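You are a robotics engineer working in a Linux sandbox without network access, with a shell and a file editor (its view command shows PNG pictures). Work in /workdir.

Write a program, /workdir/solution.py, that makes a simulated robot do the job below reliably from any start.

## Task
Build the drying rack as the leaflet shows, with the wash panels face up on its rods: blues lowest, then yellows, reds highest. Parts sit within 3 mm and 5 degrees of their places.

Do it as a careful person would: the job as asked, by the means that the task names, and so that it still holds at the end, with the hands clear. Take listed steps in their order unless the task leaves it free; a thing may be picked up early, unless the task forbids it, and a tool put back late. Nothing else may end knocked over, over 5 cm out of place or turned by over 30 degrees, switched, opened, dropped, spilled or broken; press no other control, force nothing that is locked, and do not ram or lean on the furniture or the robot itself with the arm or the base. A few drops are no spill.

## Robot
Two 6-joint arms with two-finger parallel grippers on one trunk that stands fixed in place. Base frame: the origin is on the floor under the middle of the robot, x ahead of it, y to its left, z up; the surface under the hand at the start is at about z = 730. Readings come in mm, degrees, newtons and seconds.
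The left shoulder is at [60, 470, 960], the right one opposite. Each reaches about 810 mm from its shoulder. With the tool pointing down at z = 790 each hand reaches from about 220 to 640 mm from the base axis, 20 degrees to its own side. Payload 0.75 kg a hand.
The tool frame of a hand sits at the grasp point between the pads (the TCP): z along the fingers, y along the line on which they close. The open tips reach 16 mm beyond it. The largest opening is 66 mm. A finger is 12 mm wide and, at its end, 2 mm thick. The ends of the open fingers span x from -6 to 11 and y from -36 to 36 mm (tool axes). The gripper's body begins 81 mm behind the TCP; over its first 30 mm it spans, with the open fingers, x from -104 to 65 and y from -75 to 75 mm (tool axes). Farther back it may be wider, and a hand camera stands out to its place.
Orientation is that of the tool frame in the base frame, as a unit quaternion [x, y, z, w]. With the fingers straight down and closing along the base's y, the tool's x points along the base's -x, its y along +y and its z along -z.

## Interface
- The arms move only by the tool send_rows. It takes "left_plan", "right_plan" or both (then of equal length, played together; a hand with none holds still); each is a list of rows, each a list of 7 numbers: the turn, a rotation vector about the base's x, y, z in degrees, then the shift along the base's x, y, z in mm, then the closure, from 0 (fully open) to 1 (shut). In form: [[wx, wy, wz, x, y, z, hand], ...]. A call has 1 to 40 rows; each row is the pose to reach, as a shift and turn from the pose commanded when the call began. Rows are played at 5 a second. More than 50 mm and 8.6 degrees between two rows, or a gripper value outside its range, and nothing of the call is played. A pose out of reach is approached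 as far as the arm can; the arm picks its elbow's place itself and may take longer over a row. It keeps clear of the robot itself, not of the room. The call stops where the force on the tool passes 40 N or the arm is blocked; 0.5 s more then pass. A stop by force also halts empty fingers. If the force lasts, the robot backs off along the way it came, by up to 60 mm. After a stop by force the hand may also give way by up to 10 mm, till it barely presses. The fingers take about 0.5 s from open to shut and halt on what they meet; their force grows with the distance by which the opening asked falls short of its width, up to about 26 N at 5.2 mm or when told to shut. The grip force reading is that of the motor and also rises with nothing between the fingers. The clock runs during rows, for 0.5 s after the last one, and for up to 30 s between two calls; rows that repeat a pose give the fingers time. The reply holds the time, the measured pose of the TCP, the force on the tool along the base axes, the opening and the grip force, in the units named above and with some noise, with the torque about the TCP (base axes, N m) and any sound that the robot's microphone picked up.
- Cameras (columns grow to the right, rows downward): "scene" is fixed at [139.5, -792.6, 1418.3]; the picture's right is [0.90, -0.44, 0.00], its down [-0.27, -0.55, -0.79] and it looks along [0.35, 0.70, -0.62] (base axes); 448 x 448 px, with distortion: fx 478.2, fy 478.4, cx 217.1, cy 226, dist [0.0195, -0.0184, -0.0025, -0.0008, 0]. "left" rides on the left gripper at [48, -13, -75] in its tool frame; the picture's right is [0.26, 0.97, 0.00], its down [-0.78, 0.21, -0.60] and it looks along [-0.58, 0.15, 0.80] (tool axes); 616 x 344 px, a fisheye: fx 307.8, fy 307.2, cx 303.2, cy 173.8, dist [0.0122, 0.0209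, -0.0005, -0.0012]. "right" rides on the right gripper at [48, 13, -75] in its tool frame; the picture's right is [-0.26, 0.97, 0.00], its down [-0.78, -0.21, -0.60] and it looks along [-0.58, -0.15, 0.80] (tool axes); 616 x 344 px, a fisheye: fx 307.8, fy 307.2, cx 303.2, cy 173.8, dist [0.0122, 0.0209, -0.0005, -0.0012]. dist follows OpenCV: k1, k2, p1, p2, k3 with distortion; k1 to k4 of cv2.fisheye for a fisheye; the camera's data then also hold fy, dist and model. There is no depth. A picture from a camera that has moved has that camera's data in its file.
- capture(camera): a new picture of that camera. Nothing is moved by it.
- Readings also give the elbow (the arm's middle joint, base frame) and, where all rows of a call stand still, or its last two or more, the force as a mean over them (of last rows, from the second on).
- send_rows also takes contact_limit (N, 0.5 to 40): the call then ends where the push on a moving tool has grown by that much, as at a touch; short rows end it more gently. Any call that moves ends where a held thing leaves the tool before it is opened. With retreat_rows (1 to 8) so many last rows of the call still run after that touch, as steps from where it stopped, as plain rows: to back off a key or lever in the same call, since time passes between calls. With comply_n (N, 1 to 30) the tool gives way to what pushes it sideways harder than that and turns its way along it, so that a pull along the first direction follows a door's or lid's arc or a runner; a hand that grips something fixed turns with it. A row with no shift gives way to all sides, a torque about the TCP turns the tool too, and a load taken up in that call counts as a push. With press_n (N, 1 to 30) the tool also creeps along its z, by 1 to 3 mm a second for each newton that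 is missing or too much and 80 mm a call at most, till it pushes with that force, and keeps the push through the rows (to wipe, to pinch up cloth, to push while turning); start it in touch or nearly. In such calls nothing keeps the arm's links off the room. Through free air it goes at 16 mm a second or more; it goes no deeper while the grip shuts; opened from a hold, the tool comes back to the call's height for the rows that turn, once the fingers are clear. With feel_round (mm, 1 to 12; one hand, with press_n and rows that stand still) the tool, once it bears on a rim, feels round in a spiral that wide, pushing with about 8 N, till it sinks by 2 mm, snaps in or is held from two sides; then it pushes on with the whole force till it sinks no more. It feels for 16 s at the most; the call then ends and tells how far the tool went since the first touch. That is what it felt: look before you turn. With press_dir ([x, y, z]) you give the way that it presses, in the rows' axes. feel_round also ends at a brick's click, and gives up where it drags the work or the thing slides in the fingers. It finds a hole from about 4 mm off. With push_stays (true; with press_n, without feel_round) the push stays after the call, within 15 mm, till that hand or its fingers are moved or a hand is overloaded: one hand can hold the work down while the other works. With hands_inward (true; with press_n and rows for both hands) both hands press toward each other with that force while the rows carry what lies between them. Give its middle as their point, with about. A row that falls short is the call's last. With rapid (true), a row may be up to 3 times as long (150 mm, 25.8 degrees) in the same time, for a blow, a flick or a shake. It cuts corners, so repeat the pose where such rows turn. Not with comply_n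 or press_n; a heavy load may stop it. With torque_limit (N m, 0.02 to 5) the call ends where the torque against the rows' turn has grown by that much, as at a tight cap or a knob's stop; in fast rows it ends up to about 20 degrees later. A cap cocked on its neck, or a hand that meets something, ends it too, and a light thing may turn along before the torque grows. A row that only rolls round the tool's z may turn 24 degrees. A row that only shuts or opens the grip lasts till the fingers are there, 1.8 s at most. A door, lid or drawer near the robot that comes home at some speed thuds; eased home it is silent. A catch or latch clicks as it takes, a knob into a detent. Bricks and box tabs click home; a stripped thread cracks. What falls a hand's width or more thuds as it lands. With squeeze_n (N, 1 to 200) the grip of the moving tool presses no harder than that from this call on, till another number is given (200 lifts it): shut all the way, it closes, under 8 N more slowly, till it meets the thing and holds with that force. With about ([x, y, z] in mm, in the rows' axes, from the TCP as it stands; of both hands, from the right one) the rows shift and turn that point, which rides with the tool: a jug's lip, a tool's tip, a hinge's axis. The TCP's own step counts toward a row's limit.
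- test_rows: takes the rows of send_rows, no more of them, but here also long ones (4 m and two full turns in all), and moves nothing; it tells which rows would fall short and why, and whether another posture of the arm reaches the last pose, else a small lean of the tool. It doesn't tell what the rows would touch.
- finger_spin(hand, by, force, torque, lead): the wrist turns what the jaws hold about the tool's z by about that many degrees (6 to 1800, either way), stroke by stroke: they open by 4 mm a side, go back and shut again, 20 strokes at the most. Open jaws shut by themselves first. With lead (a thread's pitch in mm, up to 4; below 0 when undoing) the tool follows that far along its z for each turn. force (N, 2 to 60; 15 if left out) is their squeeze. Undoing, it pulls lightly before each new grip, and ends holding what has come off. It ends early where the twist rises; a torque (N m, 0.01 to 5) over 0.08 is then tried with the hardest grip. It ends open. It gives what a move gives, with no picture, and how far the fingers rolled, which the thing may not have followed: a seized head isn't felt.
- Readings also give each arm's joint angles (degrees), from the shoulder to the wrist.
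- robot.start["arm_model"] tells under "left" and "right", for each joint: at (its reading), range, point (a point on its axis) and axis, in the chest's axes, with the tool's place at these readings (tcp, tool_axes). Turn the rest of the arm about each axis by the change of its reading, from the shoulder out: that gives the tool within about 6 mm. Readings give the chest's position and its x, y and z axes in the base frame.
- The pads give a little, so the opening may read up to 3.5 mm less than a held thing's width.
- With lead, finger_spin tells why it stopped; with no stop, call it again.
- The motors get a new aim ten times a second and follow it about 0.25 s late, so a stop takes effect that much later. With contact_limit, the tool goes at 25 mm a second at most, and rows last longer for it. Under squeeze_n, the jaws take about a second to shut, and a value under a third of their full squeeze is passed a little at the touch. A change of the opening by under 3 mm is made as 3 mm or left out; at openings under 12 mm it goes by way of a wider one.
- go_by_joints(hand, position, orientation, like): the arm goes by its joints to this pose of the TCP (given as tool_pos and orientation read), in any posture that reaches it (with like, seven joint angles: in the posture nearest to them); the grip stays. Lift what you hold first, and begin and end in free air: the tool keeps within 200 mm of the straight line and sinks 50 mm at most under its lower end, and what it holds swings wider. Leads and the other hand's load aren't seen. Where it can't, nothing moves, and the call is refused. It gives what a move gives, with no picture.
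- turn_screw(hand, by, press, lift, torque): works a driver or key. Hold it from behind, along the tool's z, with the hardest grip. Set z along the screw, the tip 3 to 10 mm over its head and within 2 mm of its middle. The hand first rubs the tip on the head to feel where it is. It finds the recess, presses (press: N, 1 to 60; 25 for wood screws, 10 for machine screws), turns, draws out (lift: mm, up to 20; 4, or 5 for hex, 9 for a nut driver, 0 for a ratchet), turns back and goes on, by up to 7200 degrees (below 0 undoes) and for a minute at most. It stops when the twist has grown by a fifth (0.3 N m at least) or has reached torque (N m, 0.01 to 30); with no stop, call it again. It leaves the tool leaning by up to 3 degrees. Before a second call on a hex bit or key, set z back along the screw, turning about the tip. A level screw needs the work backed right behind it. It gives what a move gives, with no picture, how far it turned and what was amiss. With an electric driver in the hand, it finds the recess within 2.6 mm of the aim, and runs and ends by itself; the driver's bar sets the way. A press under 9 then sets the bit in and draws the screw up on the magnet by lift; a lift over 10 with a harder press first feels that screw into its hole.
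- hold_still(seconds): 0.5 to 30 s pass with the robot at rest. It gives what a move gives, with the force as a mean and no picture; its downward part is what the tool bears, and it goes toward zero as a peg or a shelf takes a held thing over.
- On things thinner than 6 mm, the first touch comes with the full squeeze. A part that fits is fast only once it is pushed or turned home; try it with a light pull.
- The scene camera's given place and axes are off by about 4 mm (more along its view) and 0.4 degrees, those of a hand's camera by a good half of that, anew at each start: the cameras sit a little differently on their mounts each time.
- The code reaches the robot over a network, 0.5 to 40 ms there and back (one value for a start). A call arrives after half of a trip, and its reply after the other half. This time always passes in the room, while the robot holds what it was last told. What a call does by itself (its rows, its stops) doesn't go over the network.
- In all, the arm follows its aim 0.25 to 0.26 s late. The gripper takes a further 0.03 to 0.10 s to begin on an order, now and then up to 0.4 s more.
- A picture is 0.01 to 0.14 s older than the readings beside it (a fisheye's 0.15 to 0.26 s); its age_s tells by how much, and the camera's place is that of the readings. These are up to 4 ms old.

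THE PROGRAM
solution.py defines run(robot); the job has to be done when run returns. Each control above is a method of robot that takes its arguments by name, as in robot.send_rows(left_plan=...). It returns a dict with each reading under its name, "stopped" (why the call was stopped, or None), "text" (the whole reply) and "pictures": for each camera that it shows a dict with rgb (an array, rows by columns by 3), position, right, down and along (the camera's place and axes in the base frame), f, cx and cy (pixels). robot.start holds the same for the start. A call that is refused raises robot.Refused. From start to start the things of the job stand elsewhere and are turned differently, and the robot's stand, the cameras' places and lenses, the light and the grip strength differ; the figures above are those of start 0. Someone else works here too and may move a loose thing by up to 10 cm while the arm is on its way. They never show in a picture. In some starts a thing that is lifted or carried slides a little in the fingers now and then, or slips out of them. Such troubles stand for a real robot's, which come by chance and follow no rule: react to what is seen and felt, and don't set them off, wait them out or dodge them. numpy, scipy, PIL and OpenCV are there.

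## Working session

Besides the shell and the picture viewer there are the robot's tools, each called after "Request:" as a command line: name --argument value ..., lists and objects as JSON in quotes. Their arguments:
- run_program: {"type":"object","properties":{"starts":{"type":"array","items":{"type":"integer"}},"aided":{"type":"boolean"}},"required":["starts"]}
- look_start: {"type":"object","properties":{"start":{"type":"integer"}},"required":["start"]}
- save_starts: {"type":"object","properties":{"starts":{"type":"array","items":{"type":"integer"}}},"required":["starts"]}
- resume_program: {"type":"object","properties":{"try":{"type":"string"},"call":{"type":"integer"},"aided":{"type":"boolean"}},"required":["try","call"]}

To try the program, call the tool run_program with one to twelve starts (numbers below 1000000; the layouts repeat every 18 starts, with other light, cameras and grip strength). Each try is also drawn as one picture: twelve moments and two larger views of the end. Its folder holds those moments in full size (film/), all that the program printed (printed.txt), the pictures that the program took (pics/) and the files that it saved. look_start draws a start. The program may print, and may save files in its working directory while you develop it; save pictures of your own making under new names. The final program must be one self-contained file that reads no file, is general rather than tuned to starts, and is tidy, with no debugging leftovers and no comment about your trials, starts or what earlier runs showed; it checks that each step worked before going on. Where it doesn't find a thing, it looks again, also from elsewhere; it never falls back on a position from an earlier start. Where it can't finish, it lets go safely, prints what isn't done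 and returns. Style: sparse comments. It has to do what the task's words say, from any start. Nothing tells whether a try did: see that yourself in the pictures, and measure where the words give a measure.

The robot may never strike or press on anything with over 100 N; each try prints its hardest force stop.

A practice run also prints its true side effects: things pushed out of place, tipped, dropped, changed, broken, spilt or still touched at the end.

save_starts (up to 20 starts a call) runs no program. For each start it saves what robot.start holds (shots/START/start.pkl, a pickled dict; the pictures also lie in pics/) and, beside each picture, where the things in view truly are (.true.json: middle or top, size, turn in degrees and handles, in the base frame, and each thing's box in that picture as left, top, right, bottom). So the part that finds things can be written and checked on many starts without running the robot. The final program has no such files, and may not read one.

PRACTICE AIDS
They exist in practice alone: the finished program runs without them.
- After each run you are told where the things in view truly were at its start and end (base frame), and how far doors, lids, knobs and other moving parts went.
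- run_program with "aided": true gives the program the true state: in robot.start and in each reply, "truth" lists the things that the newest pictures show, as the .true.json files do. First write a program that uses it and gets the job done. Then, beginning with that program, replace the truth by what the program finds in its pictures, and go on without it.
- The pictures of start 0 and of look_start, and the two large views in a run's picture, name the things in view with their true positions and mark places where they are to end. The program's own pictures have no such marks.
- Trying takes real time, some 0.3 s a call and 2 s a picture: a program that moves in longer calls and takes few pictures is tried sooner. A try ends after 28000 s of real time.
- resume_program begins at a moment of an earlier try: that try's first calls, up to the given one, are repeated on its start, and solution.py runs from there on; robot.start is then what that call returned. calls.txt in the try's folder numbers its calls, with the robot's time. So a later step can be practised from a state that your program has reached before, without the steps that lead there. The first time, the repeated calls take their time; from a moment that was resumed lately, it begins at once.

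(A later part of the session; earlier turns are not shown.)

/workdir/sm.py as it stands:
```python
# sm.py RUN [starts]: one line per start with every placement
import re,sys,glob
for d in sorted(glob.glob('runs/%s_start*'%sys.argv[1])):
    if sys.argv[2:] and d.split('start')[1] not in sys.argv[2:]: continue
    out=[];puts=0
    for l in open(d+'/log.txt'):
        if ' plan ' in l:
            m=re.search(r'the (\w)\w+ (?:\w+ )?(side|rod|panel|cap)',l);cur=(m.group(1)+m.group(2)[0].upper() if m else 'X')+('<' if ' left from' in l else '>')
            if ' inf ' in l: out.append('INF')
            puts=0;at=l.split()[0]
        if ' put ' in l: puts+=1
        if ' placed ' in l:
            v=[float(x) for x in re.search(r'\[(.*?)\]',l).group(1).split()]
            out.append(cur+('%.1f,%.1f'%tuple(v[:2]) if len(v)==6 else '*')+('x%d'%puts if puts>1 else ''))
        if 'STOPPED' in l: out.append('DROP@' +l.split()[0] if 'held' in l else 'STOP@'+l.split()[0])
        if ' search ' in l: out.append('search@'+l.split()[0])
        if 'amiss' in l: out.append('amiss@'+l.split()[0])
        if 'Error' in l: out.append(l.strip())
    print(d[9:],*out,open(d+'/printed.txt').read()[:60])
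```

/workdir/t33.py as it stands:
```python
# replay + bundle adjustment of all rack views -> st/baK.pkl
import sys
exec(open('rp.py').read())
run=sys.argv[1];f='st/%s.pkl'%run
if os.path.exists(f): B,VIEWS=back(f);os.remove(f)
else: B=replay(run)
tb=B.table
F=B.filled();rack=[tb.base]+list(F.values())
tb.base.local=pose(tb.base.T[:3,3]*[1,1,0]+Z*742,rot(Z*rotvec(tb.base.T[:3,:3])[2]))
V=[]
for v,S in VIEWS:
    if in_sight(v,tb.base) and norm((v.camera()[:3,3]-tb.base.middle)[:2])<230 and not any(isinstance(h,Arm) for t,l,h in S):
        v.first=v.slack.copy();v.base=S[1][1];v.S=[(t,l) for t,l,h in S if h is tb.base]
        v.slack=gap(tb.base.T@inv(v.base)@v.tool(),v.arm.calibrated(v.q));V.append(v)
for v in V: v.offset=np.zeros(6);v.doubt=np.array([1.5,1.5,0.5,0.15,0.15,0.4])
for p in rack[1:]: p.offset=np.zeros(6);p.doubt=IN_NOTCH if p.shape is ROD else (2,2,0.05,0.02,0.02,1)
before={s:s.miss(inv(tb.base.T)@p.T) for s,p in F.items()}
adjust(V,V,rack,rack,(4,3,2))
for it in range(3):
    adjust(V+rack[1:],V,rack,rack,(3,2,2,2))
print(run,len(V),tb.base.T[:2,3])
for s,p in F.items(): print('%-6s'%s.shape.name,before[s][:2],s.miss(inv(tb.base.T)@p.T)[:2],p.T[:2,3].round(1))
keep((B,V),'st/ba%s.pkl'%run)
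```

Request:
run_program --starts '[36,37,40,42,44,45,47,49,50,51,52,53]'

```text
start 36: the program ran to its end; ended at 3167 s after 1325 calls; force stops 0; side effects: none; picture: runs/020_start36/film.png
truly, at the start (base frame, mm): notched side middle [525.0, 120.0, 765.0], turned -90.0 degrees; rack rod middle [300.0, 240.0, 754.0], turned -90.0 degrees; ultramarine wash panel middle [364.0, -330.0, 753.0], turned -90.0 degrees; notched side middle [525.0, 168.0, 765.0], turned -90.0 degrees; rack rod middle [340.0, 240.0, 754.0], turned -90.0 degrees; phthalo blue wash panel middle [516.0, -245.0, 753.0], turned -90.0 degrees; notched side middle [525.0, 216.0, 765.0], turned -90.0 degrees; rack rod middle [380.0, 240.0, 754.0], turned -90.0 degrees; gamboge wash panel middle [364.0, -415.0, 753.0], turned -90.0 degrees; notched side middle [525.0, 264.0, 765.0], turned -90.0 degrees; rack rod middle [420.0, 240.0, 754.0], turned -90.0 degrees; lemon yellow wash panel middle [516.0, -330.0, 753.0], turned -90.0 degrees; notched side middle [562.0, 307.0, 765.0], turned 83.0 degrees; rack rod middle [300.0, -45.0, 754.0], turned -90.0 degrees; scarlet wash panel middle [516.0, -415.0, 753.0], turned -90.0 degrees; notched side middle [477.0, 426.0, 738.0], turned 6.0 degrees
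truly, at the end (base frame, mm): notched side middle [500.0, 46.0, 855.0], turned -90.0 degrees; rack rod middle [527.0, -43.0, 862.0], turned 90.0 degrees; ultramarine wash panel middle [500.0, -9.0, 797.0], turned -90.0 degrees; notched side middle [499.0, -136.0, 819.0], turned 89.0 degrees; rack rod middle [471.0, -43.0, 862.0], turned -90.0 degrees; phthalo blue wash panel middle [499.0, -80.0, 797.0], turned -90.0 degrees; notched side middle [500.0, 45.0, 819.0], turned -90.0 degrees; rack rod middle [471.0, -45.0, 826.0], turned -90.0 degrees; gamboge wash panel middle [499.0, -8.0, 833.0], turned -90.0 degrees; notched side middle [499.0, -136.0, 783.0], turned 90.0 degrees; rack rod middle [528.0, -45.0, 826.0], turned -90.0 degrees; lemon yellow wash panel middle [498.0, -79.0, 833.0], turned -90.0 degrees; notched side middle [500.0, 45.0, 783.0], turned 90.0 degrees; rack rod middle [528.0, -45.0, 790.0], turned -90.0 degrees; scarlet wash panel middle [499.0, -7.0, 869.0], turned -90.0 degrees; notched side middle [499.0, -136.0, 855.0], turned -91.0 degrees

start 37: the program ran to its end; ended at 2797 s after 1101 calls; force stops 0; side effects: none; picture: runs/020_start37/film.png
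truly, at the start (base frame, mm): notched side middle [625.0, 120.0, 765.0], turned -90.0 degrees; rack rod middle [400.0, 240.0, 754.0], turned -90.0 degrees; ultramarine wash panel middle [464.0, -330.0, 753.0], turned -90.0 degrees; notched side middle [625.0, 168.0, 765.0], turned -90.0 degrees; rack rod middle [440.0, 240.0, 754.0], turned -90.0 degrees; phthalo blue wash panel middle [616.0, -245.0, 753.0], turned -90.0 degrees; notched side middle [613.0, 224.0, 765.0], turned 95.0 degrees; rack rod middle [480.0, 240.0, 754.0], turned -90.0 degrees; gamboge wash panel middle [464.0, -415.0, 753.0], turned -90.0 degrees; notched side middle [625.0, 264.0, 765.0], turned -90.0 degrees; rack rod middle [520.0, 240.0, 754.0], turned -90.0 degrees; lemon yellow wash panel middle [616.0, -330.0, 753.0], turned -90.0 degrees; notched side middle [625.0, 312.0, 765.0], turned -90.0 degrees; rack rod middle [400.0, -45.0, 754.0], turned -90.0 degrees; scarlet wash panel middle [616.0, -415.0, 753.0], turned -90.0 degrees; notched side middle [621.0, 428.0, 738.0], turned 20.0 degrees
truly, at the end (base frame, mm): notched side middle [600.0, 45.0, 819.0], turned -90.0 degrees; rack rod middle [626.0, -44.0, 862.0], turned -90.0 degrees; ultramarine wash panel middle [598.0, -9.0, 797.0], turned -90.0 degrees; notched side middle [601.0, 45.0, 783.0], turned -90.0 degrees; rack rod middle [572.0, -45.0, 826.0], turned -90.0 degrees; phthalo blue wash panel middle [599.0, -82.0, 797.0], turned -91.0 degrees; notched side middle [600.0, 45.0, 855.0], turned 90.0 degrees; rack rod middle [627.0, -46.0, 826.0], turned -90.0 degrees; gamboge wash panel middle [599.0, -8.0, 833.0], turned -89.0 degrees; notched side middle [599.0, -136.0, 819.0], turned 90.0 degrees; rack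 rod middle [457.0, 95.0, 747.0], turned -93.0 degrees; lemon yellow wash panel middle [599.0, -81.0, 833.0], turned -90.0 degrees; notched side middle [599.0, -136.0, 783.0], turned -90.0 degrees; rack rod middle [571.0, -44.0, 790.0], turned -90.0 degrees; scarlet wash panel middle [616.0, -415.0, 753.0], turned -90.0 degrees; notched side middle [598.0, -136.0, 855.0], turned -90.0 degrees
Stopped: a rod is out of reach. Not in place: the near rod, 120 mm up; the left scarlet panel, 124 mm up; the right rose panel, 124 mm up; the left cap, 126 mm up; the right cap, 126 mm up

start 40: the program ran to its end; ended at 3074 s after 1274 calls; force stops 0; side effects: none; picture: runs/020_start40/film.png
truly, at the start (base frame, mm): notched side middle [625.0, 120.0, 765.0], turned -90.0 degrees; rack rod middle [400.0, 240.0, 754.0], turned -90.0 degrees; ultramarine wash panel middle [464.0, -330.0, 753.0], turned -90.0 degrees; notched side middle [625.0, 168.0, 765.0], turned -90.0 degrees; rack rod middle [440.0, 240.0, 754.0], turned -90.0 degrees; phthalo blue wash panel middle [616.0, -245.0, 753.0], turned -90.0 degrees; notched side middle [625.0, 216.0, 765.0], turned -90.0 degrees; rack rod middle [480.0, 240.0, 754.0], turned -90.0 degrees; gamboge wash panel middle [464.0, -415.0, 753.0], turned -90.0 degrees; notched side middle [625.0, 264.0, 765.0], turned -90.0 degrees; rack rod middle [520.0, 240.0, 754.0], turned -90.0 degrees; lemon yellow wash panel middle [616.0, -330.0, 753.0], turned -90.0 degrees; notched side middle [625.0, 312.0, 765.0], turned -90.0 degrees; rack rod middle [400.0, -45.0, 754.0], turned -90.0 degrees; scarlet wash panel middle [616.0, -415.0, 753.0], turned -90.0 degrees; notched side middle [625.0, 360.0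, 765.0], turned -90.0 degrees
truly, at the end (base frame, mm): notched side middle [598.0, 44.0, 783.0], turned -90.0 degrees; rack rod middle [570.0, -46.0, 862.0], turned -90.0 degrees; ultramarine wash panel middle [600.0, -11.0, 797.0], turned -91.0 degrees; notched side middle [598.0, 44.0, 819.0], turned -90.0 degrees; rack rod middle [625.0, -45.0, 862.0], turned -90.0 degrees; phthalo blue wash panel middle [598.0, -82.0, 797.0], turned -90.0 degrees; notched side middle [598.0, 44.0, 855.0], turned -90.0 degrees; rack rod middle [569.0, -48.0, 826.0], turned -90.0 degrees; gamboge wash panel middle [599.0, -10.0, 833.0], turned -90.0 degrees; notched side middle [597.0, -135.0, 855.0], turned 90.0 degrees; rack rod middle [625.0, -48.0, 826.0], turned -90.0 degrees; lemon yellow wash panel middle [598.0, -82.0, 833.0], turned -91.0 degrees; notched side middle [597.0, -136.0, 819.0], turned 90.0 degrees; rack rod middle [569.0, -48.0, 790.0], turned -90.0 degrees; scarlet wash panel middle [598.0, -10.0, 869.0], turned -90.0 degrees; notched side middle [598.0, -136.0, 783.0], turned -91.0 degrees

start 42: the program ran to its end; ended at 1586 s after 689 calls; force stops 0; side effects: none; picture: runs/020_start42/film.png
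truly, at the start (base frame, mm): notched side middle [575.0, 170.0, 765.0], turned -90.0 degrees; rack rod middle [350.0, 290.0, 754.0], turned -90.0 degrees; ultramarine wash panel middle [414.0, -280.0, 753.0], turned -90.0 degrees; notched side middle [575.0, 218.0, 765.0], turned -90.0 degrees; rack rod middle [390.0, 290.0, 754.0], turned -90.0 degrees; phthalo blue wash panel middle [566.0, -195.0, 753.0], turned -90.0 degrees; notched side middle [575.0, 266.0, 765.0], turned -90.0 degrees; rack rod middle [430.0, 290.0, 754.0], turned -90.0 degrees; gamboge wash panel middle [414.0, -365.0, 753.0], turned -90.0 degrees; notched side middle [575.0, 314.0, 765.0], turned -90.0 degrees; rack rod middle [470.0, 290.0, 754.0], turned -90.0 degrees; lemon yellow wash panel middle [566.0, -280.0, 753.0], turned -90.0 degrees; notched side middle [575.0, 362.0, 765.0], turned -90.0 degrees; rack rod middle [350.0, 5.0, 754.0], turned -90.0 degrees; scarlet wash panel middle [566.0, -365.0, 753.0], turned -90.0 degrees; notched side middle [575.0, 410.0, 765.0], turned -90.0 degrees
truly, at the end (base frame, mm): notched side middle [553.0, -85.0, 855.0], turned -90.0 degrees; rack rod middle [582.0, 2.0, 862.0], turned 89.0 degrees; ultramarine wash panel middle [554.0, 40.0, 797.0], turned -91.0 degrees; notched side middle [555.0, 94.0, 855.0], turned -89.0 degrees; rack rod middle [526.0, 2.0, 862.0], turned -90.0 degrees; phthalo blue wash panel middle [554.0, -31.0, 797.0], turned -91.0 degrees; notched side middle [554.0, -85.0, 819.0], turned 90.0 degrees; rack rod middle [526.0, 2.0, 826.0], turned -91.0 degrees; gamboge wash panel middle [554.0, 38.0, 833.0], turned -90.0 degrees; notched side middle [555.0, 94.0, 783.0], turned -90.0 degrees; rack rod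 middle [582.0, 0.0, 826.0], turned -91.0 degrees; lemon yellow wash panel middle [552.0, -32.0, 833.0], turned -91.0 degrees; notched side middle [554.0, -85.0, 783.0], turned 90.0 degrees; rack rod middle [526.0, 3.0, 790.0], turned -91.0 degrees; scarlet wash panel middle [554.0, 38.0, 869.0], turned -91.0 degrees; notched side middle [555.0, 94.0, 819.0], turned -90.0 degrees

start 44: the program ran to its end; ended at 1136 s after 424 calls; force stops 0; side effects: none; picture: runs/020_start44/film.png
truly, at the start (base frame, mm): notched side middle [575.0, 170.0, 765.0], turned -90.0 degrees; rack rod middle [350.0, 290.0, 754.0], turned -90.0 degrees; ultramarine wash panel middle [414.0, -280.0, 753.0], turned -90.0 degrees; notched side middle [575.0, 218.0, 765.0], turned -90.0 degrees; rack rod middle [390.0, 290.0, 754.0], turned -90.0 degrees; phthalo blue wash panel middle [566.0, -195.0, 753.0], turned -90.0 degrees; notched side middle [575.0, 266.0, 765.0], turned -90.0 degrees; rack rod middle [430.0, 290.0, 754.0], turned -90.0 degrees; gamboge wash panel middle [414.0, -365.0, 753.0], turned -90.0 degrees; notched side middle [611.0, 334.0, 765.0], turned 81.0 degrees; rack rod middle [470.0, 290.0, 754.0], turned -90.0 degrees; lemon yellow wash panel middle [566.0, -280.0, 753.0], turned -90.0 degrees; notched side middle [572.0, 470.0, 738.0], turned -86.0 degrees; rack rod middle [350.0, 5.0, 754.0], turned -90.0 degrees; scarlet wash panel middle [566.0, -365.0, 753.0], turned -90.0 degrees; notched side middle [575.0, 410.0, 765.0], turned -90.0 degrees
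truly, at the end (base frame, mm): notched side middle [575.0, 170.0, 765.0], turned -90.0 degrees; rack rod middle [350.0, 290.0, 754.0], turned -90.0 degrees; ultramarine wash panel middle [570.0, 44.0, 783.0], turned -80.0 degrees; notched side middle [575.0, 218.0, 765.0], turned -90.0 degrees; rack rod middle [390.0, 290.0, 754.0], turned -90.0 degrees; phthalo blue wash panel middle [566.0, -195.0, 753.0], turned -90.0 degrees; notched side middle [575.0, 266.0, 765.0], turned -90.0 degrees; rack rod middle [430.0, 290.0, 754.0], turned -90.0 degrees; gamboge wash panel middle [414.0, -365.0, 753.0], turned -90.0 degrees; notched side middle [555.0, 94.0, 783.0], turned 89.0 degrees; rack rod middle [470.0, 290.0, 754.0], turned -90.0 degrees; lemon yellow wash panel middle [566.0, -280.0, 753.0], turned -90.0 degrees; notched side middle [572.0, 470.0, 738.0], turned -86.0 degrees; rack rod middle [525.0, -8.0, 790.0], turned -91.0 degrees; scarlet wash panel middle [566.0, -365.0, 753.0], turned -90.0 degrees; notched side middle [553.0, -86.0, 783.0], turned 90.0 degrees
Stopped: a panel was not found. Not in place: the left ultramarine panel, 52 mm up; the right phthalo panel, 52 mm up; the left side, 54 mm up; the right side, 54 mm up; the far rod, 84 mm up; the near rod, 84 mm up; the left gamboge panel, 88 mm up; the right lemon panel, 88 mm up; the left side, 90 mm up; the right side, 90 mm up; the far rod, 120 mm up; the near rod, 120 mm up; the left scarlet panel, 124 mm up; the right rose panel, 124 mm up; the left cap, 126 mm up; the right cap, 126 mm up

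start 45: the program ran to its end; ended at 3372 s after 1349 calls; force stops 0; side effects: none; picture: runs/020_start45/film.png
truly, at the start (base frame, mm): notched side middle [475.0, 120.0, 765.0], turned -90.0 degrees; rack rod middle [250.0, 240.0, 754.0], turned -90.0 degrees; ultramarine wash panel middle [314.0, -330.0, 753.0], turned -90.0 degrees; notched side middle [475.0, 168.0, 765.0], turned -90.0 degrees; rack rod middle [290.0, 240.0, 754.0], turned -90.0 degrees; phthalo blue wash panel middle [466.0, -245.0, 753.0], turned -90.0 degrees; notched side middle [475.0, 216.0, 765.0], turned -90.0 degrees; rack rod middle [330.0, 240.0, 754.0], turned -90.0 degrees; gamboge wash panel middle [314.0, -415.0, 753.0], turned -90.0 degrees; notched side middle [475.0, 264.0, 765.0], turned -90.0 degrees; rack rod middle [370.0, 240.0, 754.0], turned -90.0 degrees; lemon yellow wash panel middle [466.0, -330.0, 753.0], turned -90.0 degrees; notched side middle [475.0, 312.0, 765.0], turned -90.0 degrees; rack rod middle [250.0, -45.0, 754.0], turned -90.0 degrees; scarlet wash panel middle [466.0, -415.0, 753.0], turned -90.0 degrees; notched side middle [468.0, 383.0, 765.0], turned 65.0 degrees
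truly, at the end (base frame, mm): notched side middle [475.0, 120.0, 765.0], turned -90.0 degrees; rack rod middle [249.0, 240.0, 754.0], turned -90.0 degrees; ultramarine wash panel middle [314.0, -331.0, 753.0], turned -90.0 degrees; notched side middle [449.0, 356.0, 765.0], turned -105.0 degrees; rack rod middle [289.0, 240.0, 754.0], turned -90.0 degrees; phthalo blue wash panel middle [464.0, -245.0, 753.0], turned -89.0 degrees; notched side middle [356.0, -122.0, 768.0], turned -176.0 degrees; rack rod middle [329.0, 240.0, 754.0], turned -90.0 degrees; gamboge wash panel middle [314.0, -415.0, 753.0], turned -90.0 degrees; notched side middle [479.0, 225.0, 765.0], turned -120.0 degrees; rack rod middle [187.0, -32.0, 51.0], turned -114.0 degrees; lemon yellow wash panel middle [466.0, -330.0, 753.0], turned -90.0 degrees; notched side middle [451.0, -135.0, 783.0], turned 90.0 degrees; rack rod middle [370.0, 242.0, 754.0], turned -90.0 degrees; scarlet wash panel middle [466.0, -415.0, 753.0], turned -90.0 degrees; notched side middle [451.0, 46.0, 783.0], turned 90.0 degrees
Stopped: the parts would not sit. Not in place: the near rod, 48 mm up; the left ultramarine panel, 52 mm up; the right phthalo panel, 52 mm up; the left side, 54 mm up; the right side, 54 mm up; the far rod, 84 mm up; the near rod, 84 mm up; the left gamboge panel, 88 mm up; the right lemon panel, 88 mm up; the left side, 90 mm up; the right side, 90 mm up; the far rod, 120 mm up; the near rod, 120 mm up; the left scarlet panel, 124 mm up; the right rose panel, 124 mm up; the left cap, 126 mm up; the right cap, 126 mm up

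start 47: the program ran to its end; ended at 1718 s after 727 calls; force stops 0; side effects: none; picture: runs/020_start47/film.png
truly, at the start (base frame, mm): notched side middle [525.0, 170.0, 765.0], turned -90.0 degrees; rack rod middle [300.0, 290.0, 754.0], turned -90.0 degrees; ultramarine wash panel middle [364.0, -280.0, 753.0], turned -90.0 degrees; notched side middle [525.0, 218.0, 765.0], turned -90.0 degrees; rack rod middle [340.0, 290.0, 754.0], turned -90.0 degrees; phthalo blue wash panel middle [516.0, -195.0, 753.0], turned -90.0 degrees; notched side middle [525.0, 266.0, 765.0], turned -90.0 degrees; rack rod middle [380.0, 290.0, 754.0], turned -90.0 degrees; gamboge wash panel middle [364.0, -365.0, 753.0], turned -90.0 degrees; notched side middle [525.0, 314.0, 765.0], turned -90.0 degrees; rack rod middle [420.0, 290.0, 754.0], turned -90.0 degrees; lemon yellow wash panel middle [516.0, -280.0, 753.0], turned -90.0 degrees; notched side middle [525.0, 362.0, 765.0], turned -90.0 degrees; rack rod middle [300.0, 5.0, 754.0], turned -90.0 degrees; scarlet wash panel middle [516.0, -365.0, 753.0], turned -90.0 degrees; notched side middle [527.0, 433.0, 765.0], turned -130.0 degrees
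truly, at the end (base frame, mm): notched side middle [505.0, -85.0, 855.0], turned -90.0 degrees; rack rod middle [533.0, 5.0, 862.0], turned 90.0 degrees; ultramarine wash panel middle [504.0, 40.0, 797.0], turned -90.0 degrees; notched side middle [505.0, 95.0, 855.0], turned -89.0 degrees; rack rod middle [477.0, 4.0, 862.0], turned -90.0 degrees; phthalo blue wash panel middle [504.0, -32.0, 797.0], turned -90.0 degrees; notched side middle [505.0, -85.0, 819.0], turned 90.0 degrees; rack rod middle [477.0, 3.0, 826.0], turned -90.0 degrees; gamboge wash panel middle [504.0, 40.0, 833.0], turned -90.0 degrees; notched side middle [506.0, 95.0, 819.0], turned -90.0 degrees; rack rod middle [534.0, 4.0, 826.0], turned -90.0 degrees; lemon yellow wash panel middle [504.0, -31.0, 833.0], turned -90.0 degrees; notched side middle [506.0, -85.0, 783.0], turned 90.0 degrees; scarlet wash panel middle [503.0, 41.0, 869.0], turned -90.0 degrees; notched side middle [505.0, 95.0, 783.0], turned -90.0 degrees; rack rod middle [478.0, 5.0, 790.0], turned -90.0 degrees

start 49: the program ran to its end; ended at 3151 s after 1302 calls; force stops 0; side effects: none; picture: runs/020_start49/film.png
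truly, at the start (base frame, mm): notched side middle [525.0, 170.0, 765.0], turned -90.0 degrees; rack rod middle [300.0, 290.0, 754.0], turned -90.0 degrees; ultramarine wash panel middle [364.0, -280.0, 753.0], turned -90.0 degrees; notched side middle [525.0, 218.0, 765.0], turned -90.0 degrees; rack rod middle [340.0, 290.0, 754.0], turned -90.0 degrees; phthalo blue wash panel middle [516.0, -195.0, 753.0], turned -90.0 degrees; notched side middle [525.0, 266.0, 765.0], turned -90.0 degrees; rack rod middle [380.0, 290.0, 754.0], turned -90.0 degrees; gamboge wash panel middle [364.0, -365.0, 753.0], turned -90.0 degrees; notched side middle [505.0, 327.0, 765.0], turned 91.0 degrees; rack rod middle [420.0, 290.0, 754.0], turned -90.0 degrees; lemon yellow wash panel middle [516.0, -280.0, 753.0], turned -90.0 degrees; notched side middle [523.0, 475.0, 738.0], turned 179.0 degrees; rack rod middle [300.0, 5.0, 754.0], turned -90.0 degrees; scarlet wash panel middle [516.0, -365.0, 753.0], turned -90.0 degrees; notched side middle [525.0, 410.0, 765.0], turned -90.0 degrees
truly, at the end (base frame, mm): notched side middle [503.0, 94.0, 855.0], turned -92.0 degrees; rack rod middle [473.0, 8.0, 862.0], turned -92.0 degrees; ultramarine wash panel middle [503.0, 42.0, 797.0], turned -91.0 degrees; notched side middle [498.0, -86.0, 819.0], turned 88.0 degrees; rack rod middle [529.0, 4.0, 862.0], turned -91.0 degrees; phthalo blue wash panel middle [499.0, -31.0, 797.0], turned -91.0 degrees; notched side middle [504.0, 94.0, 819.0], turned -92.0 degrees; rack rod middle [472.0, 6.0, 826.0], turned -92.0 degrees; gamboge wash panel middle [503.0, 42.0, 833.0], turned -92.0 degrees; notched side middle [498.0, -86.0, 783.0], turned -91.0 degrees; rack rod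 middle [529.0, 4.0, 826.0], turned -92.0 degrees; lemon yellow wash panel middle [499.0, -31.0, 833.0], turned -92.0 degrees; notched side middle [498.0, -86.0, 855.0], turned 89.0 degrees; scarlet wash panel middle [501.0, 42.0, 869.0], turned -91.0 degrees; notched side middle [503.0, 94.0, 783.0], turned -91.0 degrees; rack rod middle [473.0, 4.0, 790.0], turned -91.0 degrees

start 50: the program ran to its end; ended at 2590 s after 1072 calls; force stops 0; side effects: none; picture: runs/020_start50/film.png
truly, at the start (base frame, mm): notched side middle [575.0, 220.0, 765.0], turned -90.0 degrees; rack rod middle [350.0, 340.0, 754.0], turned -90.0 degrees; ultramarine wash panel middle [414.0, -230.0, 753.0], turned -90.0 degrees; notched side middle [575.0, 268.0, 765.0], turned -90.0 degrees; rack rod middle [390.0, 340.0, 754.0], turned -90.0 degrees; phthalo blue wash panel middle [566.0, -145.0, 753.0], turned -90.0 degrees; notched side middle [575.0, 316.0, 765.0], turned -90.0 degrees; rack rod middle [430.0, 340.0, 754.0], turned -90.0 degrees; gamboge wash panel middle [414.0, -315.0, 753.0], turned -90.0 degrees; notched side middle [575.0, 364.0, 765.0], turned -90.0 degrees; rack rod middle [470.0, 340.0, 754.0], turned -90.0 degrees; lemon yellow wash panel middle [566.0, -230.0, 753.0], turned -90.0 degrees; notched side middle [510.0, 520.0, 738.0], turned 89.0 degrees; rack rod middle [350.0, 55.0, 754.0], turned -90.0 degrees; scarlet wash panel middle [566.0, -315.0, 753.0], turned -90.0 degrees; notched side middle [575.0, 460.0, 765.0], turned -90.0 degrees
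truly, at the end (base frame, mm): notched side middle [551.0, 146.0, 855.0], turned -88.0 degrees; rack rod middle [524.0, 55.0, 862.0], turned -89.0 degrees; ultramarine wash panel middle [552.0, 92.0, 797.0], turned -89.0 degrees; notched side middle [554.0, -34.0, 819.0], turned 91.0 degrees; rack rod middle [580.0, 58.0, 862.0], turned -89.0 degrees; phthalo blue wash panel middle [553.0, 22.0, 797.0], turned -89.0 degrees; notched side middle [552.0, 146.0, 819.0], turned -89.0 degrees; rack rod middle [525.0, 56.0, 826.0], turned -89.0 degrees; gamboge wash panel middle [552.0, 92.0, 833.0], turned -89.0 degrees; notched side middle [554.0, -33.0, 783.0], turned 91.0 degrees; rack rod middle [580.0, 59.0, 826.0], turned -89.0 degrees; lemon yellow wash panel middle [553.0, 21.0, 833.0], turned -89.0 degrees; notched side middle [554.0, -34.0, 855.0], turned 91.0 degrees; scarlet wash panel middle [551.0, 92.0, 869.0], turned -90.0 degrees; notched side middle [552.0, 147.0, 783.0], turned -89.0 degrees; rack rod middle [525.0, 58.0, 790.0], turned -89.0 degrees

start 51: the program ran to its end; ended at 2258 s after 924 calls; force stops 0; side effects: none; picture: runs/020_start51/film.png
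truly, at the start (base frame, mm): notched side middle [575.0, 220.0, 765.0], turned -90.0 degrees; rack rod middle [350.0, 340.0, 754.0], turned -90.0 degrees; ultramarine wash panel middle [414.0, -230.0, 753.0], turned -90.0 degrees; notched side middle [575.0, 268.0, 765.0], turned -90.0 degrees; rack rod middle [390.0, 340.0, 754.0], turned -90.0 degrees; phthalo blue wash panel middle [566.0, -145.0, 753.0], turned -90.0 degrees; notched side middle [575.0, 316.0, 765.0], turned -90.0 degrees; rack rod middle [430.0, 340.0, 754.0], turned -90.0 degrees; gamboge wash panel middle [414.0, -315.0, 753.0], turned -90.0 degrees; notched side middle [575.0, 364.0, 765.0], turned -90.0 degrees; rack rod middle [470.0, 340.0, 754.0], turned -90.0 degrees; lemon yellow wash panel middle [566.0, -230.0, 753.0], turned -90.0 degrees; notched side middle [575.0, 412.0, 765.0], turned -90.0 degrees; rack rod middle [350.0, 55.0, 754.0], turned -90.0 degrees; scarlet wash panel middle [566.0, -315.0, 753.0], turned -90.0 degrees; notched side middle [575.0, 460.0, 765.0], turned -90.0 degrees
truly, at the end (base frame, mm): notched side middle [554.0, -34.0, 783.0], turned -90.0 degrees; rack rod middle [525.0, 55.0, 826.0], turned -90.0 degrees; ultramarine wash panel middle [554.0, 92.0, 797.0], turned -90.0 degrees; notched side middle [553.0, -35.0, 855.0], turned 90.0 degrees; rack rod middle [525.0, 54.0, 862.0], turned -90.0 degrees; phthalo blue wash panel middle [554.0, 21.0, 797.0], turned -90.0 degrees; notched side middle [554.0, 146.0, 855.0], turned -90.0 degrees; rack rod middle [581.0, 54.0, 862.0], turned 90.0 degrees; gamboge wash panel middle [553.0, 92.0, 833.0], turned -90.0 degrees; notched side middle [553.0, -35.0, 819.0], turned 90.0 degrees; rack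 rod middle [582.0, 54.0, 826.0], turned -90.0 degrees; lemon yellow wash panel middle [553.0, 20.0, 833.0], turned -91.0 degrees; notched side middle [554.0, 146.0, 783.0], turned -90.0 degrees; rack rod middle [582.0, 56.0, 790.0], turned -90.0 degrees; scarlet wash panel middle [552.0, 89.0, 869.0], turned -90.0 degrees; notched side middle [554.0, 146.0, 819.0], turned -90.0 degrees

start 52: the program ran to its end; ended at 1890 s after 807 calls; force stops 0; side effects: none; picture: runs/020_start52/film.png
truly, at the start (base frame, mm): notched side middle [625.0, 120.0, 765.0], turned -90.0 degrees; rack rod middle [399.0, 240.0, 754.0], turned -90.0 degrees; ultramarine wash panel middle [464.0, -330.0, 753.0], turned -90.0 degrees; notched side middle [625.0, 168.0, 765.0], turned -90.0 degrees; rack rod middle [439.0, 240.0, 754.0], turned -90.0 degrees; phthalo blue wash panel middle [616.0, -245.0, 753.0], turned -90.0 degrees; notched side middle [633.0, 214.0, 765.0], turned 86.0 degrees; rack rod middle [479.0, 240.0, 754.0], turned -90.0 degrees; gamboge wash panel middle [464.0, -415.0, 753.0], turned -90.0 degrees; notched side middle [625.0, 264.0, 765.0], turned -90.0 degrees; rack rod middle [519.0, 240.0, 754.0], turned -90.0 degrees; lemon yellow wash panel middle [616.0, -330.0, 753.0], turned -90.0 degrees; notched side middle [625.0, 312.0, 765.0], turned -90.0 degrees; rack rod middle [400.0, -45.0, 754.0], turned -90.0 degrees; scarlet wash panel middle [616.0, -415.0, 753.0], turned -90.0 degrees; notched side middle [625.0, 360.0, 765.0], turned -90.0 degrees
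truly, at the end (base frame, mm): notched side middle [604.0, 45.0, 783.0], turned -90.0 degrees; rack rod middle [574.0, -44.0, 862.0], turned -90.0 degrees; ultramarine wash panel middle [603.0, -9.0, 797.0], turned -90.0 degrees; notched side middle [603.0, 45.0, 819.0], turned -90.0 degrees; rack rod middle [630.0, -45.0, 862.0], turned -90.0 degrees; phthalo blue wash panel middle [603.0, -82.0, 797.0], turned -91.0 degrees; notched side middle [602.0, -136.0, 855.0], turned -91.0 degrees; rack rod middle [574.0, -46.0, 826.0], turned -91.0 degrees; gamboge wash panel middle [603.0, -11.0, 833.0], turned -91.0 degrees; notched side middle [603.0, 45.0, 855.0], turned -90.0 degrees; rack rod middle [630.0, -46.0, 826.0], turned -91.0 degrees; lemon yellow wash panel middle [602.0, -82.0, 833.0], turned -91.0 degrees; notched side middle [601.0, -136.0, 819.0], turned 89.0 degrees; rack rod middle [574.0, -46.0, 790.0], turned -91.0 degrees; scarlet wash panel middle [602.0, -8.0, 869.0], turned -90.0 degrees; notched side middle [601.0, -135.0, 783.0], turned -91.0 degrees

start 53: the program ran to its end; ended at 2101 s after 884 calls; force stops 0; side effects: none; picture: runs/020_start53/film.png
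truly, at the start (base frame, mm): notched side middle [525.0, 170.0, 765.0], turned -90.0 degrees; rack rod middle [300.0, 290.0, 754.0], turned -90.0 degrees; ultramarine wash panel middle [364.0, -280.0, 753.0], turned -90.0 degrees; notched side middle [620.0, 296.0, 753.0], turned -4.0 degrees; rack rod middle [340.0, 290.0, 754.0], turned -90.0 degrees; phthalo blue wash panel middle [516.0, -195.0, 753.0], turned -90.0 degrees; notched side middle [525.0, 266.0, 765.0], turned -90.0 degrees; rack rod middle [380.0, 290.0, 754.0], turned -90.0 degrees; gamboge wash panel middle [364.0, -365.0, 753.0], turned -90.0 degrees; notched side middle [525.0, 314.0, 765.0], turned -90.0 degrees; rack rod middle [420.0, 290.0, 754.0], turned -90.0 degrees; lemon yellow wash panel middle [516.0, -280.0, 753.0], turned -90.0 degrees; notched side middle [525.0, 362.0, 765.0], turned -90.0 degrees; rack rod middle [300.0, 5.0, 754.0], turned -90.0 degrees; scarlet wash panel middle [516.0, -365.0, 753.0], turned -90.0 degrees; notched side middle [509.0, 456.0, 761.0], turned -60.0 degrees
truly, at the end (base frame, mm): notched side middle [506.0, -85.0, 783.0], turned 90.0 degrees; rack rod middle [477.0, 3.0, 862.0], turned -90.0 degrees; ultramarine wash panel middle [505.0, 41.0, 797.0], turned -90.0 degrees; notched side middle [505.0, -85.0, 855.0], turned -90.0 degrees; rack rod middle [533.0, 3.0, 862.0], turned -90.0 degrees; phthalo blue wash panel middle [503.0, -31.0, 797.0], turned -90.0 degrees; notched side middle [505.0, 95.0, 855.0], turned -90.0 degrees; rack rod middle [477.0, 3.0, 826.0], turned -90.0 degrees; gamboge wash panel middle [504.0, 40.0, 833.0], turned -89.0 degrees; notched side middle [505.0, -85.0, 819.0], turned 90.0 degrees; rack rod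 middle [533.0, 5.0, 826.0], turned -90.0 degrees; lemon yellow wash panel middle [504.0, -31.0, 833.0], turned -90.0 degrees; notched side middle [505.0, 95.0, 819.0], turned -90.0 degrees; rack rod middle [533.0, 3.0, 790.0], turned -90.0 degrees; scarlet wash panel middle [505.0, 41.0, 869.0], turned -90.0 degrees; notched side middle [505.0, 95.0, 783.0], turned -90.0 degrees
```

```bash
cd /workdir; python sm.py 020 | cut -c1-900
```

```text
start36 lS<1.1,-0.1x2 rS<* rS>-0.3,0.4 fR>0.0,1.0 nR>0.3,1.9x2 nR>0.2,0.4 lP>0.2,-0.6 X>* X>* fR>-0.0,0.1x5 lP>0.5,-0.2 rP>-0.4,1.1 lS<1.1,0.2x2 rS<* rS>-1.0,-0.2 fR<-0.0,-0.3 nR<-0.1,-1.1 lP>* lP>-0.1,-0.0 amiss@590 rP>-0.7,0.5 lS<1.0,-0.0 rS<* rS>-0.5,-0.2 fR<-0.1,1.1 nR<-0.1,0.2x2 lP>-1.4,0.8 lP>0.1,-0.1 rP>-1.5,-0.3 amiss@858 lC<*x6 lC<0.6,0.0 X<* amiss@969 X<* X<* X>* X>* nR>0.0,-1.0x2 fR>-0.1,0.5 lP>0.3,0.1 rP>-2.6,0.5 rP>-2.1,0.2 rP>-0.1,0.5 lC<* lC<* lC<0.3,0.1x2 rC>-1.4,-1.9 
start37 DROP@59 search@62 lS<0.8,0.1 rS<* rS>0.5,0.6 fR>0.1,0.7x2 nR>-0.2,1.9 nR>0.4,1.8 nR>0.0,0.9x2 lP>-1.9,2.1 lP>1.5,-0.0 X>* nR>0.0,1.7 amiss@496 lP>-1.3,1.2 rP>0.4,-0.4 lS<-0.0,0.5 rS<* rS>-0.1,-0.1 DROP@616 search@619 fR<* fR>-0.1,1.3x2 nR<-0.1,0.5x2 lP>* lP>-0.1,1.4 rP>0.0,0.4 lS<0.4,0.5 rS<* rS<* rS>-0.0,-0.4 DROP@916 search@919 fR<* fR>-0.1,-0.5x2 INF X<* INF X>* INF X>* INF X>* INF X>* INF Stopped: a rod is out of reach. Not in place: the near rod, 
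start40 lS<0.7,-0.2 rS<* rS>0.2,0.4x2 fR>-0.0,0.0 nR>-0.2,2.0 nR>0.0,0.5x3 lP>-4.2,-0.8x3 X>* nR>-0.1,1.7 lP>-1.2,1.2 X>* X>* fR>-0.1,0.5 lP>-5.7,0.0x2 X>* nR>-0.0,2.0x3 amiss@615 lP>-1.5,3.9 lP>2.4,-1.2 lP>-4.5,-0.1 lP>1.9,-0.5 rP>0.2,0.5 lS<0.2,0.1 rS<* rS>0.0,0.4x2 fR<* fR>-0.1,0.5x2 nR<-0.1,-1.5 lP>* lP>1.6,-0.8 lP>0.8,0.5 rP>0.6,0.5 lS<-1.2,0.3 rS<* rS>-0.4,0.2 fR<* fR>-0.1,0.7x2 nR<-0.1,-0.5 lP>* lP>0.8,0.5 rP>-0.2,-0.0 lC<-1.3,0.7x2 rC>0.2,0.5x4 
start42 lS<0.6,0.0x2 rS<* rS>0.3,0.4x2 fR<-0.0,-0.7 nR<0.1,-1.1 lP>* lP<0.5,0.4 rP>1.0,0.8 lS<0.8,0.1 rS<* rS>0.0,0.3 fR<-0.1,-0.6 nR<-0.1,-0.6 lP>* lP<0.3,-0.3 rP>-0.4,0.8 lS<0.4,-0.1 rS<* rS>0.2,0.7 fR<0.0,-0.1 nR<0.0,-1.1 lP>* lP<0.5,0.0 rP>-0.2,0.2 lC<0.2,0.2 rC>0.1,1.0x4 
start44 lS<0.7,0.2 rS<* rS>0.3,0.4x2 fR>0.1,-0.1x2 nR>0.0,1.1x4 lP>-0.4,-0.6x2 search@265 search@344 Stopped: a panel was not found. Not in place: the left ultra
start45 lS<0.2,-0.4x3 rS<* DROP@126 search@129 DROP@147 search@150 rS>-0.2,0.6 fR>0.0,1.1 nR<-0.0,-0.1 lP>-0.2,0.3 rP>0.4,-0.2x2 amiss@330 amiss@342 amiss@355 lS<*x6 amiss@388 lS<0.5,0.1 X<* X>* X>* nR>-0.0,0.3 fR>0.2,-0.4x2 lP>-0.3,-0.5 rP>-0.6,-0.5 lS<0.6,0.3 rS<* DROP@624 search@627 amiss@728 rS<* search@740 search@754 X<* rP>0.6,-0.3 INF X<* INF X>* INF X<* INF X>* INF X>* INF X>* INF X>* INF X>* INF X>* INF X>* INF X>* INF DROP@1062 search@1065 INF X>* INF X>* INF X>* INF X<* INF X>* INF X>* search@1222 INF X<* INF X>* INF DROP@1291 search@1294 INF X>* INF DROP@1344 Stopped: the parts would not sit. Not in place: the near rod
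start47 lS<0.3,-0.3 rS<* rS>0.0,0.7x4 fR<-0.0,-0.5 nR<-0.1,0.8 lP>0.3,-0.0x2 rP>0.1,0.1 lS<1.0,0.1 rS<* rS>0.3,-0.1 fR<0.3,-2.3 fR<0.0,-1.0 nR<-0.0,-1.3 lP>* lP>-0.4,-0.4 rP>-0.4,0.0 lS<0.7,0.6 rS<* rS>0.4,0.1 fR<0.0,-0.2 nR<-0.1,-0.9 lP>* lP<-0.1,0.2 rP>-0.2,-1.1 lC<1.4,0.8 rC>0.5,0.2 
start49 lS<0.5,-0.1 rS<* rS>-0.1,0.6x2 fR<-0.1,0.8x2 nR<-0.1,0.3 lP>0.9,0.7x2 X>* nR>-0.0,-0.1x2 fR<0.0,0.1x2 lP>1.0,-0.4 X>* fR>0.0,-0.1x2 lP>-0.4,1.7 X>* nR>0.3,-4.4 nR<0.0,0.3 lP>1.1,0.8 rP>0.1,-0.1 lS<0.1,-0.4x3 rS<* rS>-0.1,-0.8x2 fR<0.0,-1.0x2 nR<0.0,0.1x2 lP>* lP>1.0,-1.5 lP<0.8,0.4 rP>-0.8,-0.3 lS<-0.1,-0.4x3 rS<* rS>-0.6,-0.9x4 fR<-0.2,-0.2 nR<-0.0,-0.2 lP>0.7,3.7 X>* nR<-0.1,0.7x2 lP>-0.0,0.3 rP>-0.8,0.1 lC<0.3,-0.4x2 rC>-0.6,-1.2x4 
start50 lS<0.5,-0.4x2 rS<* rS>0.4,0.5 fR<-0.1,-0.1x2 nR<0.1,-0.6 lP>* lP<0.4,-0.4 rP>0.7,0.8 lS<-0.0,0.3x2 rS<* rS>0.3,0.2 DROP@372 search@375 fR<-0.1,-0.6 nR<-0.1,0.1x2 lP>* lP<* lP<0.9,-0.3 X<* X<* X<* X<* X<* X<* X<* nR<-0.2,-0.8x2 lP<-0.1,-0.0x2 rP>0.1,0.1 lS<0.3,-0.3 rS<* rS>0.1,-0.4 fR<-0.0,-0.1 nR<-0.2,-1.0 lP>* lP<-0.4,-0.1 rP>-0.4,-0.1 lC<0.4,0.2 rC>0.3,-0.6x4 
start51 lS<0.4,-0.0x2 rS<1.2,-0.1x2 fR<0.0,-0.6 nR<-0.0,0.7 lP>* search@188 lP<0.4,0.3 rP>1.9,1.5 rP<1.2,0.3 lS<0.1,0.2 rS<* rS>0.4,-1.2 fR<0.0,-1.3 nR<-0.0,0.3 lP>* lP<-0.0,0.5 rP>1.9,0.9 rP<0.3,0.9 lS<1.0,0.2 rS<* rS>-0.2,-1.4x2 DROP@585 search@588 fR<0.0,0.8 nR<-0.1,0.2x2 lP>* lP<0.6,-0.3 rP>-0.1,-0.3 search@755 lC>* lC<1.4,0.2 rC<* rC>0.2,-0.2x6 
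start52 lS<0.8,-0.2 rS<* rS>0.1,0.4 fR>-0.1,1.1 nR>-0.0,-0.3x3 lP>0.1,1.2x2 rP>1.2,-0.4 lS<0.5,-0.2 rS<* rS>-0.3,-0.2 fR<* fR>-0.1,0.4x2 nR<-0.1,-0.5x2 lP>* lP>0.5,-0.3 rP>-0.2,-0.4 lS<0.5,-0.4 rS<* rS>-0.1,-0.5x2 fR<* fR>-0.1,0.7x2 nR<-0.1,0.0 lP>* lP>0.3,0.8 rP>-0.1,0.8 lC<0.0,0.4x2 search@776 rC>0.6,-0.3 
start53 lS<0.3,-0.4x3 rS<* rS>-0.1,0.6 fR<-0.1,-1.1 nR<0.1,-0.0 lP>-0.1,0.8 rP>0.7,-0.0 X>* X>* nR<-0.1,-0.4x3 fR<-0.1,0.9 lP>0.8,0.3 rP>-1.3,0.2 lS<0.1,0.0 rS<* rS>0.8,-0.2 fR<-0.1,-0.1 nR<-0.0,-1.2 lP>* lP>-0.3,-0.0 rP>-0.4,0.6x3 lS<0.0,0.2x2 rS<* rS>0.1,-0.6 fR<-0.1,-1.1 nR<-0.1,-1.3 lP>1.0,0.5x2 rP>-0.8,0.4 lC<1.0,-0.0 rC>0.6,-0.9 
```

```bash
cd /workdir && export OMP_NUM_THREADS=1; (python t33.py 020_start42 > v/ba42.txt 2>&1 &) ; python t33.py 020_start49 > v/ba49.txt 2>&1; paste v/ba42.txt v/ba49.txt
```

```text
020_start42 50 [559.8   4.4]	020_start49 125 [491.8   4.4]
side   [ 0.4 -0.1] [ 0.5 -0.1] [561.6  94.3]	side   [-0.6 -0.2] [-0.2  0. ] [494.3  94.4]
side   [0.6 0.1] [0.5 0.2] [559.1 -85.4]	side   [ 0.3 -0.6] [ 0.  -0.4] [489.1 -85.9]
rod    [-0.2 -0.6] [-0.5 -0.8] [587.3   3.3]	rod    [-0.1  0.1] [-0.2  0.2] [519.5   3.8]
rod    [ 0.1 -1.5] [ 0.1 -1.3] [532.    3.5]	rod    [-0.  -0.7] [-0.2 -0.8] [463.5   4.4]
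panel  [ 0.6 -0.3] [0.7 0.5] [561.   40.9]	panel  [1.3 1. ] [1.2 1.2] [494.1  41.6]
panel  [0.8 0.7] [0.9 0.7] [560.2 -30.9]	panel  [-0.6  0.3] [-0.3  0.6] [490.4 -31. ]
side   [ 0.3 -0.4] [ 0.5 -0.3] [561.6  94.2]	side   [-0.3 -0.6] [ 0.1 -0.1] [494.6  94.3]
side   [ 0.7 -0.2] [0.6 0.3] [559.2 -85.3]	side   [-0.2 -0.8] [-0.2 -0.6] [488.9 -86.1]
rod    [-0.2 -1.8] [-0.1 -2.2] [587.7   1.9]	rod    [-0.1 -0.5] [-0.1 -0.2] [519.7   3.4]
rod    [ 0.1 -0.5] [ 0.2 -0.2] [532.1   4.6]	rod    [-0.5 -0.6] [-0.4  0.2] [463.4   5.5]
panel  [ 1.1 -0.6] [ 0.7 -0.6] [561.1  39.8]	panel  [0.8 1. ] [1.  1.1] [493.9  41.5]
panel  [-0.8  1. ] [-0.7  0.7] [558.7 -30.8]	panel  [-1.1 -0.2] [-1. -0.] [489.7 -31.5]
side   [ 0.3 -0. ] [0.3 0.1] [561.4  94.6]	side   [-0.1 -0.5] [ 0.6 -0. ] [495.   94.4]
side   [-0.   1.1] [0.3 0.8] [558.9 -84.8]	side   [-0. -1.] [-0.  -1.1] [489.1 -86.6]
rod    [0.1 0.7] [-0.   1.1] [587.8   5.1]	rod    [-0.3  0. ] [-0.1 -0.5] [519.6   3.1]
rod    [-0.  -0.7] [ 0.1 -0.7] [532.    4.1]	rod    [-0.   2.3] [0.2 1.5] [464.    6.8]
panel  [ 0.9 -0.8] [1.2 0.1] [561.5  40.5]	panel  [0.2 1.7] [0.4 0.7] [493.2  41.1]
panel  [ 0.6 -1.3] [ 0.2 -0.1] [559.6 -31.7]	panel  [-0.9  1.6] [-0.7  1. ] [490.  -30.6]
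cap    [0.2 0.2] [0.4 0.3] [561.5  94.7]	cap    [ 0.3 -0.4] [ 0.8 -0.8] [495.2  93.6]
cap    [0.1 1. ] [0.5 1.3] [559.1 -84.2]	cap    [-0.6 -1.2] [-0.9 -1.5] [488.2 -87. ]
```

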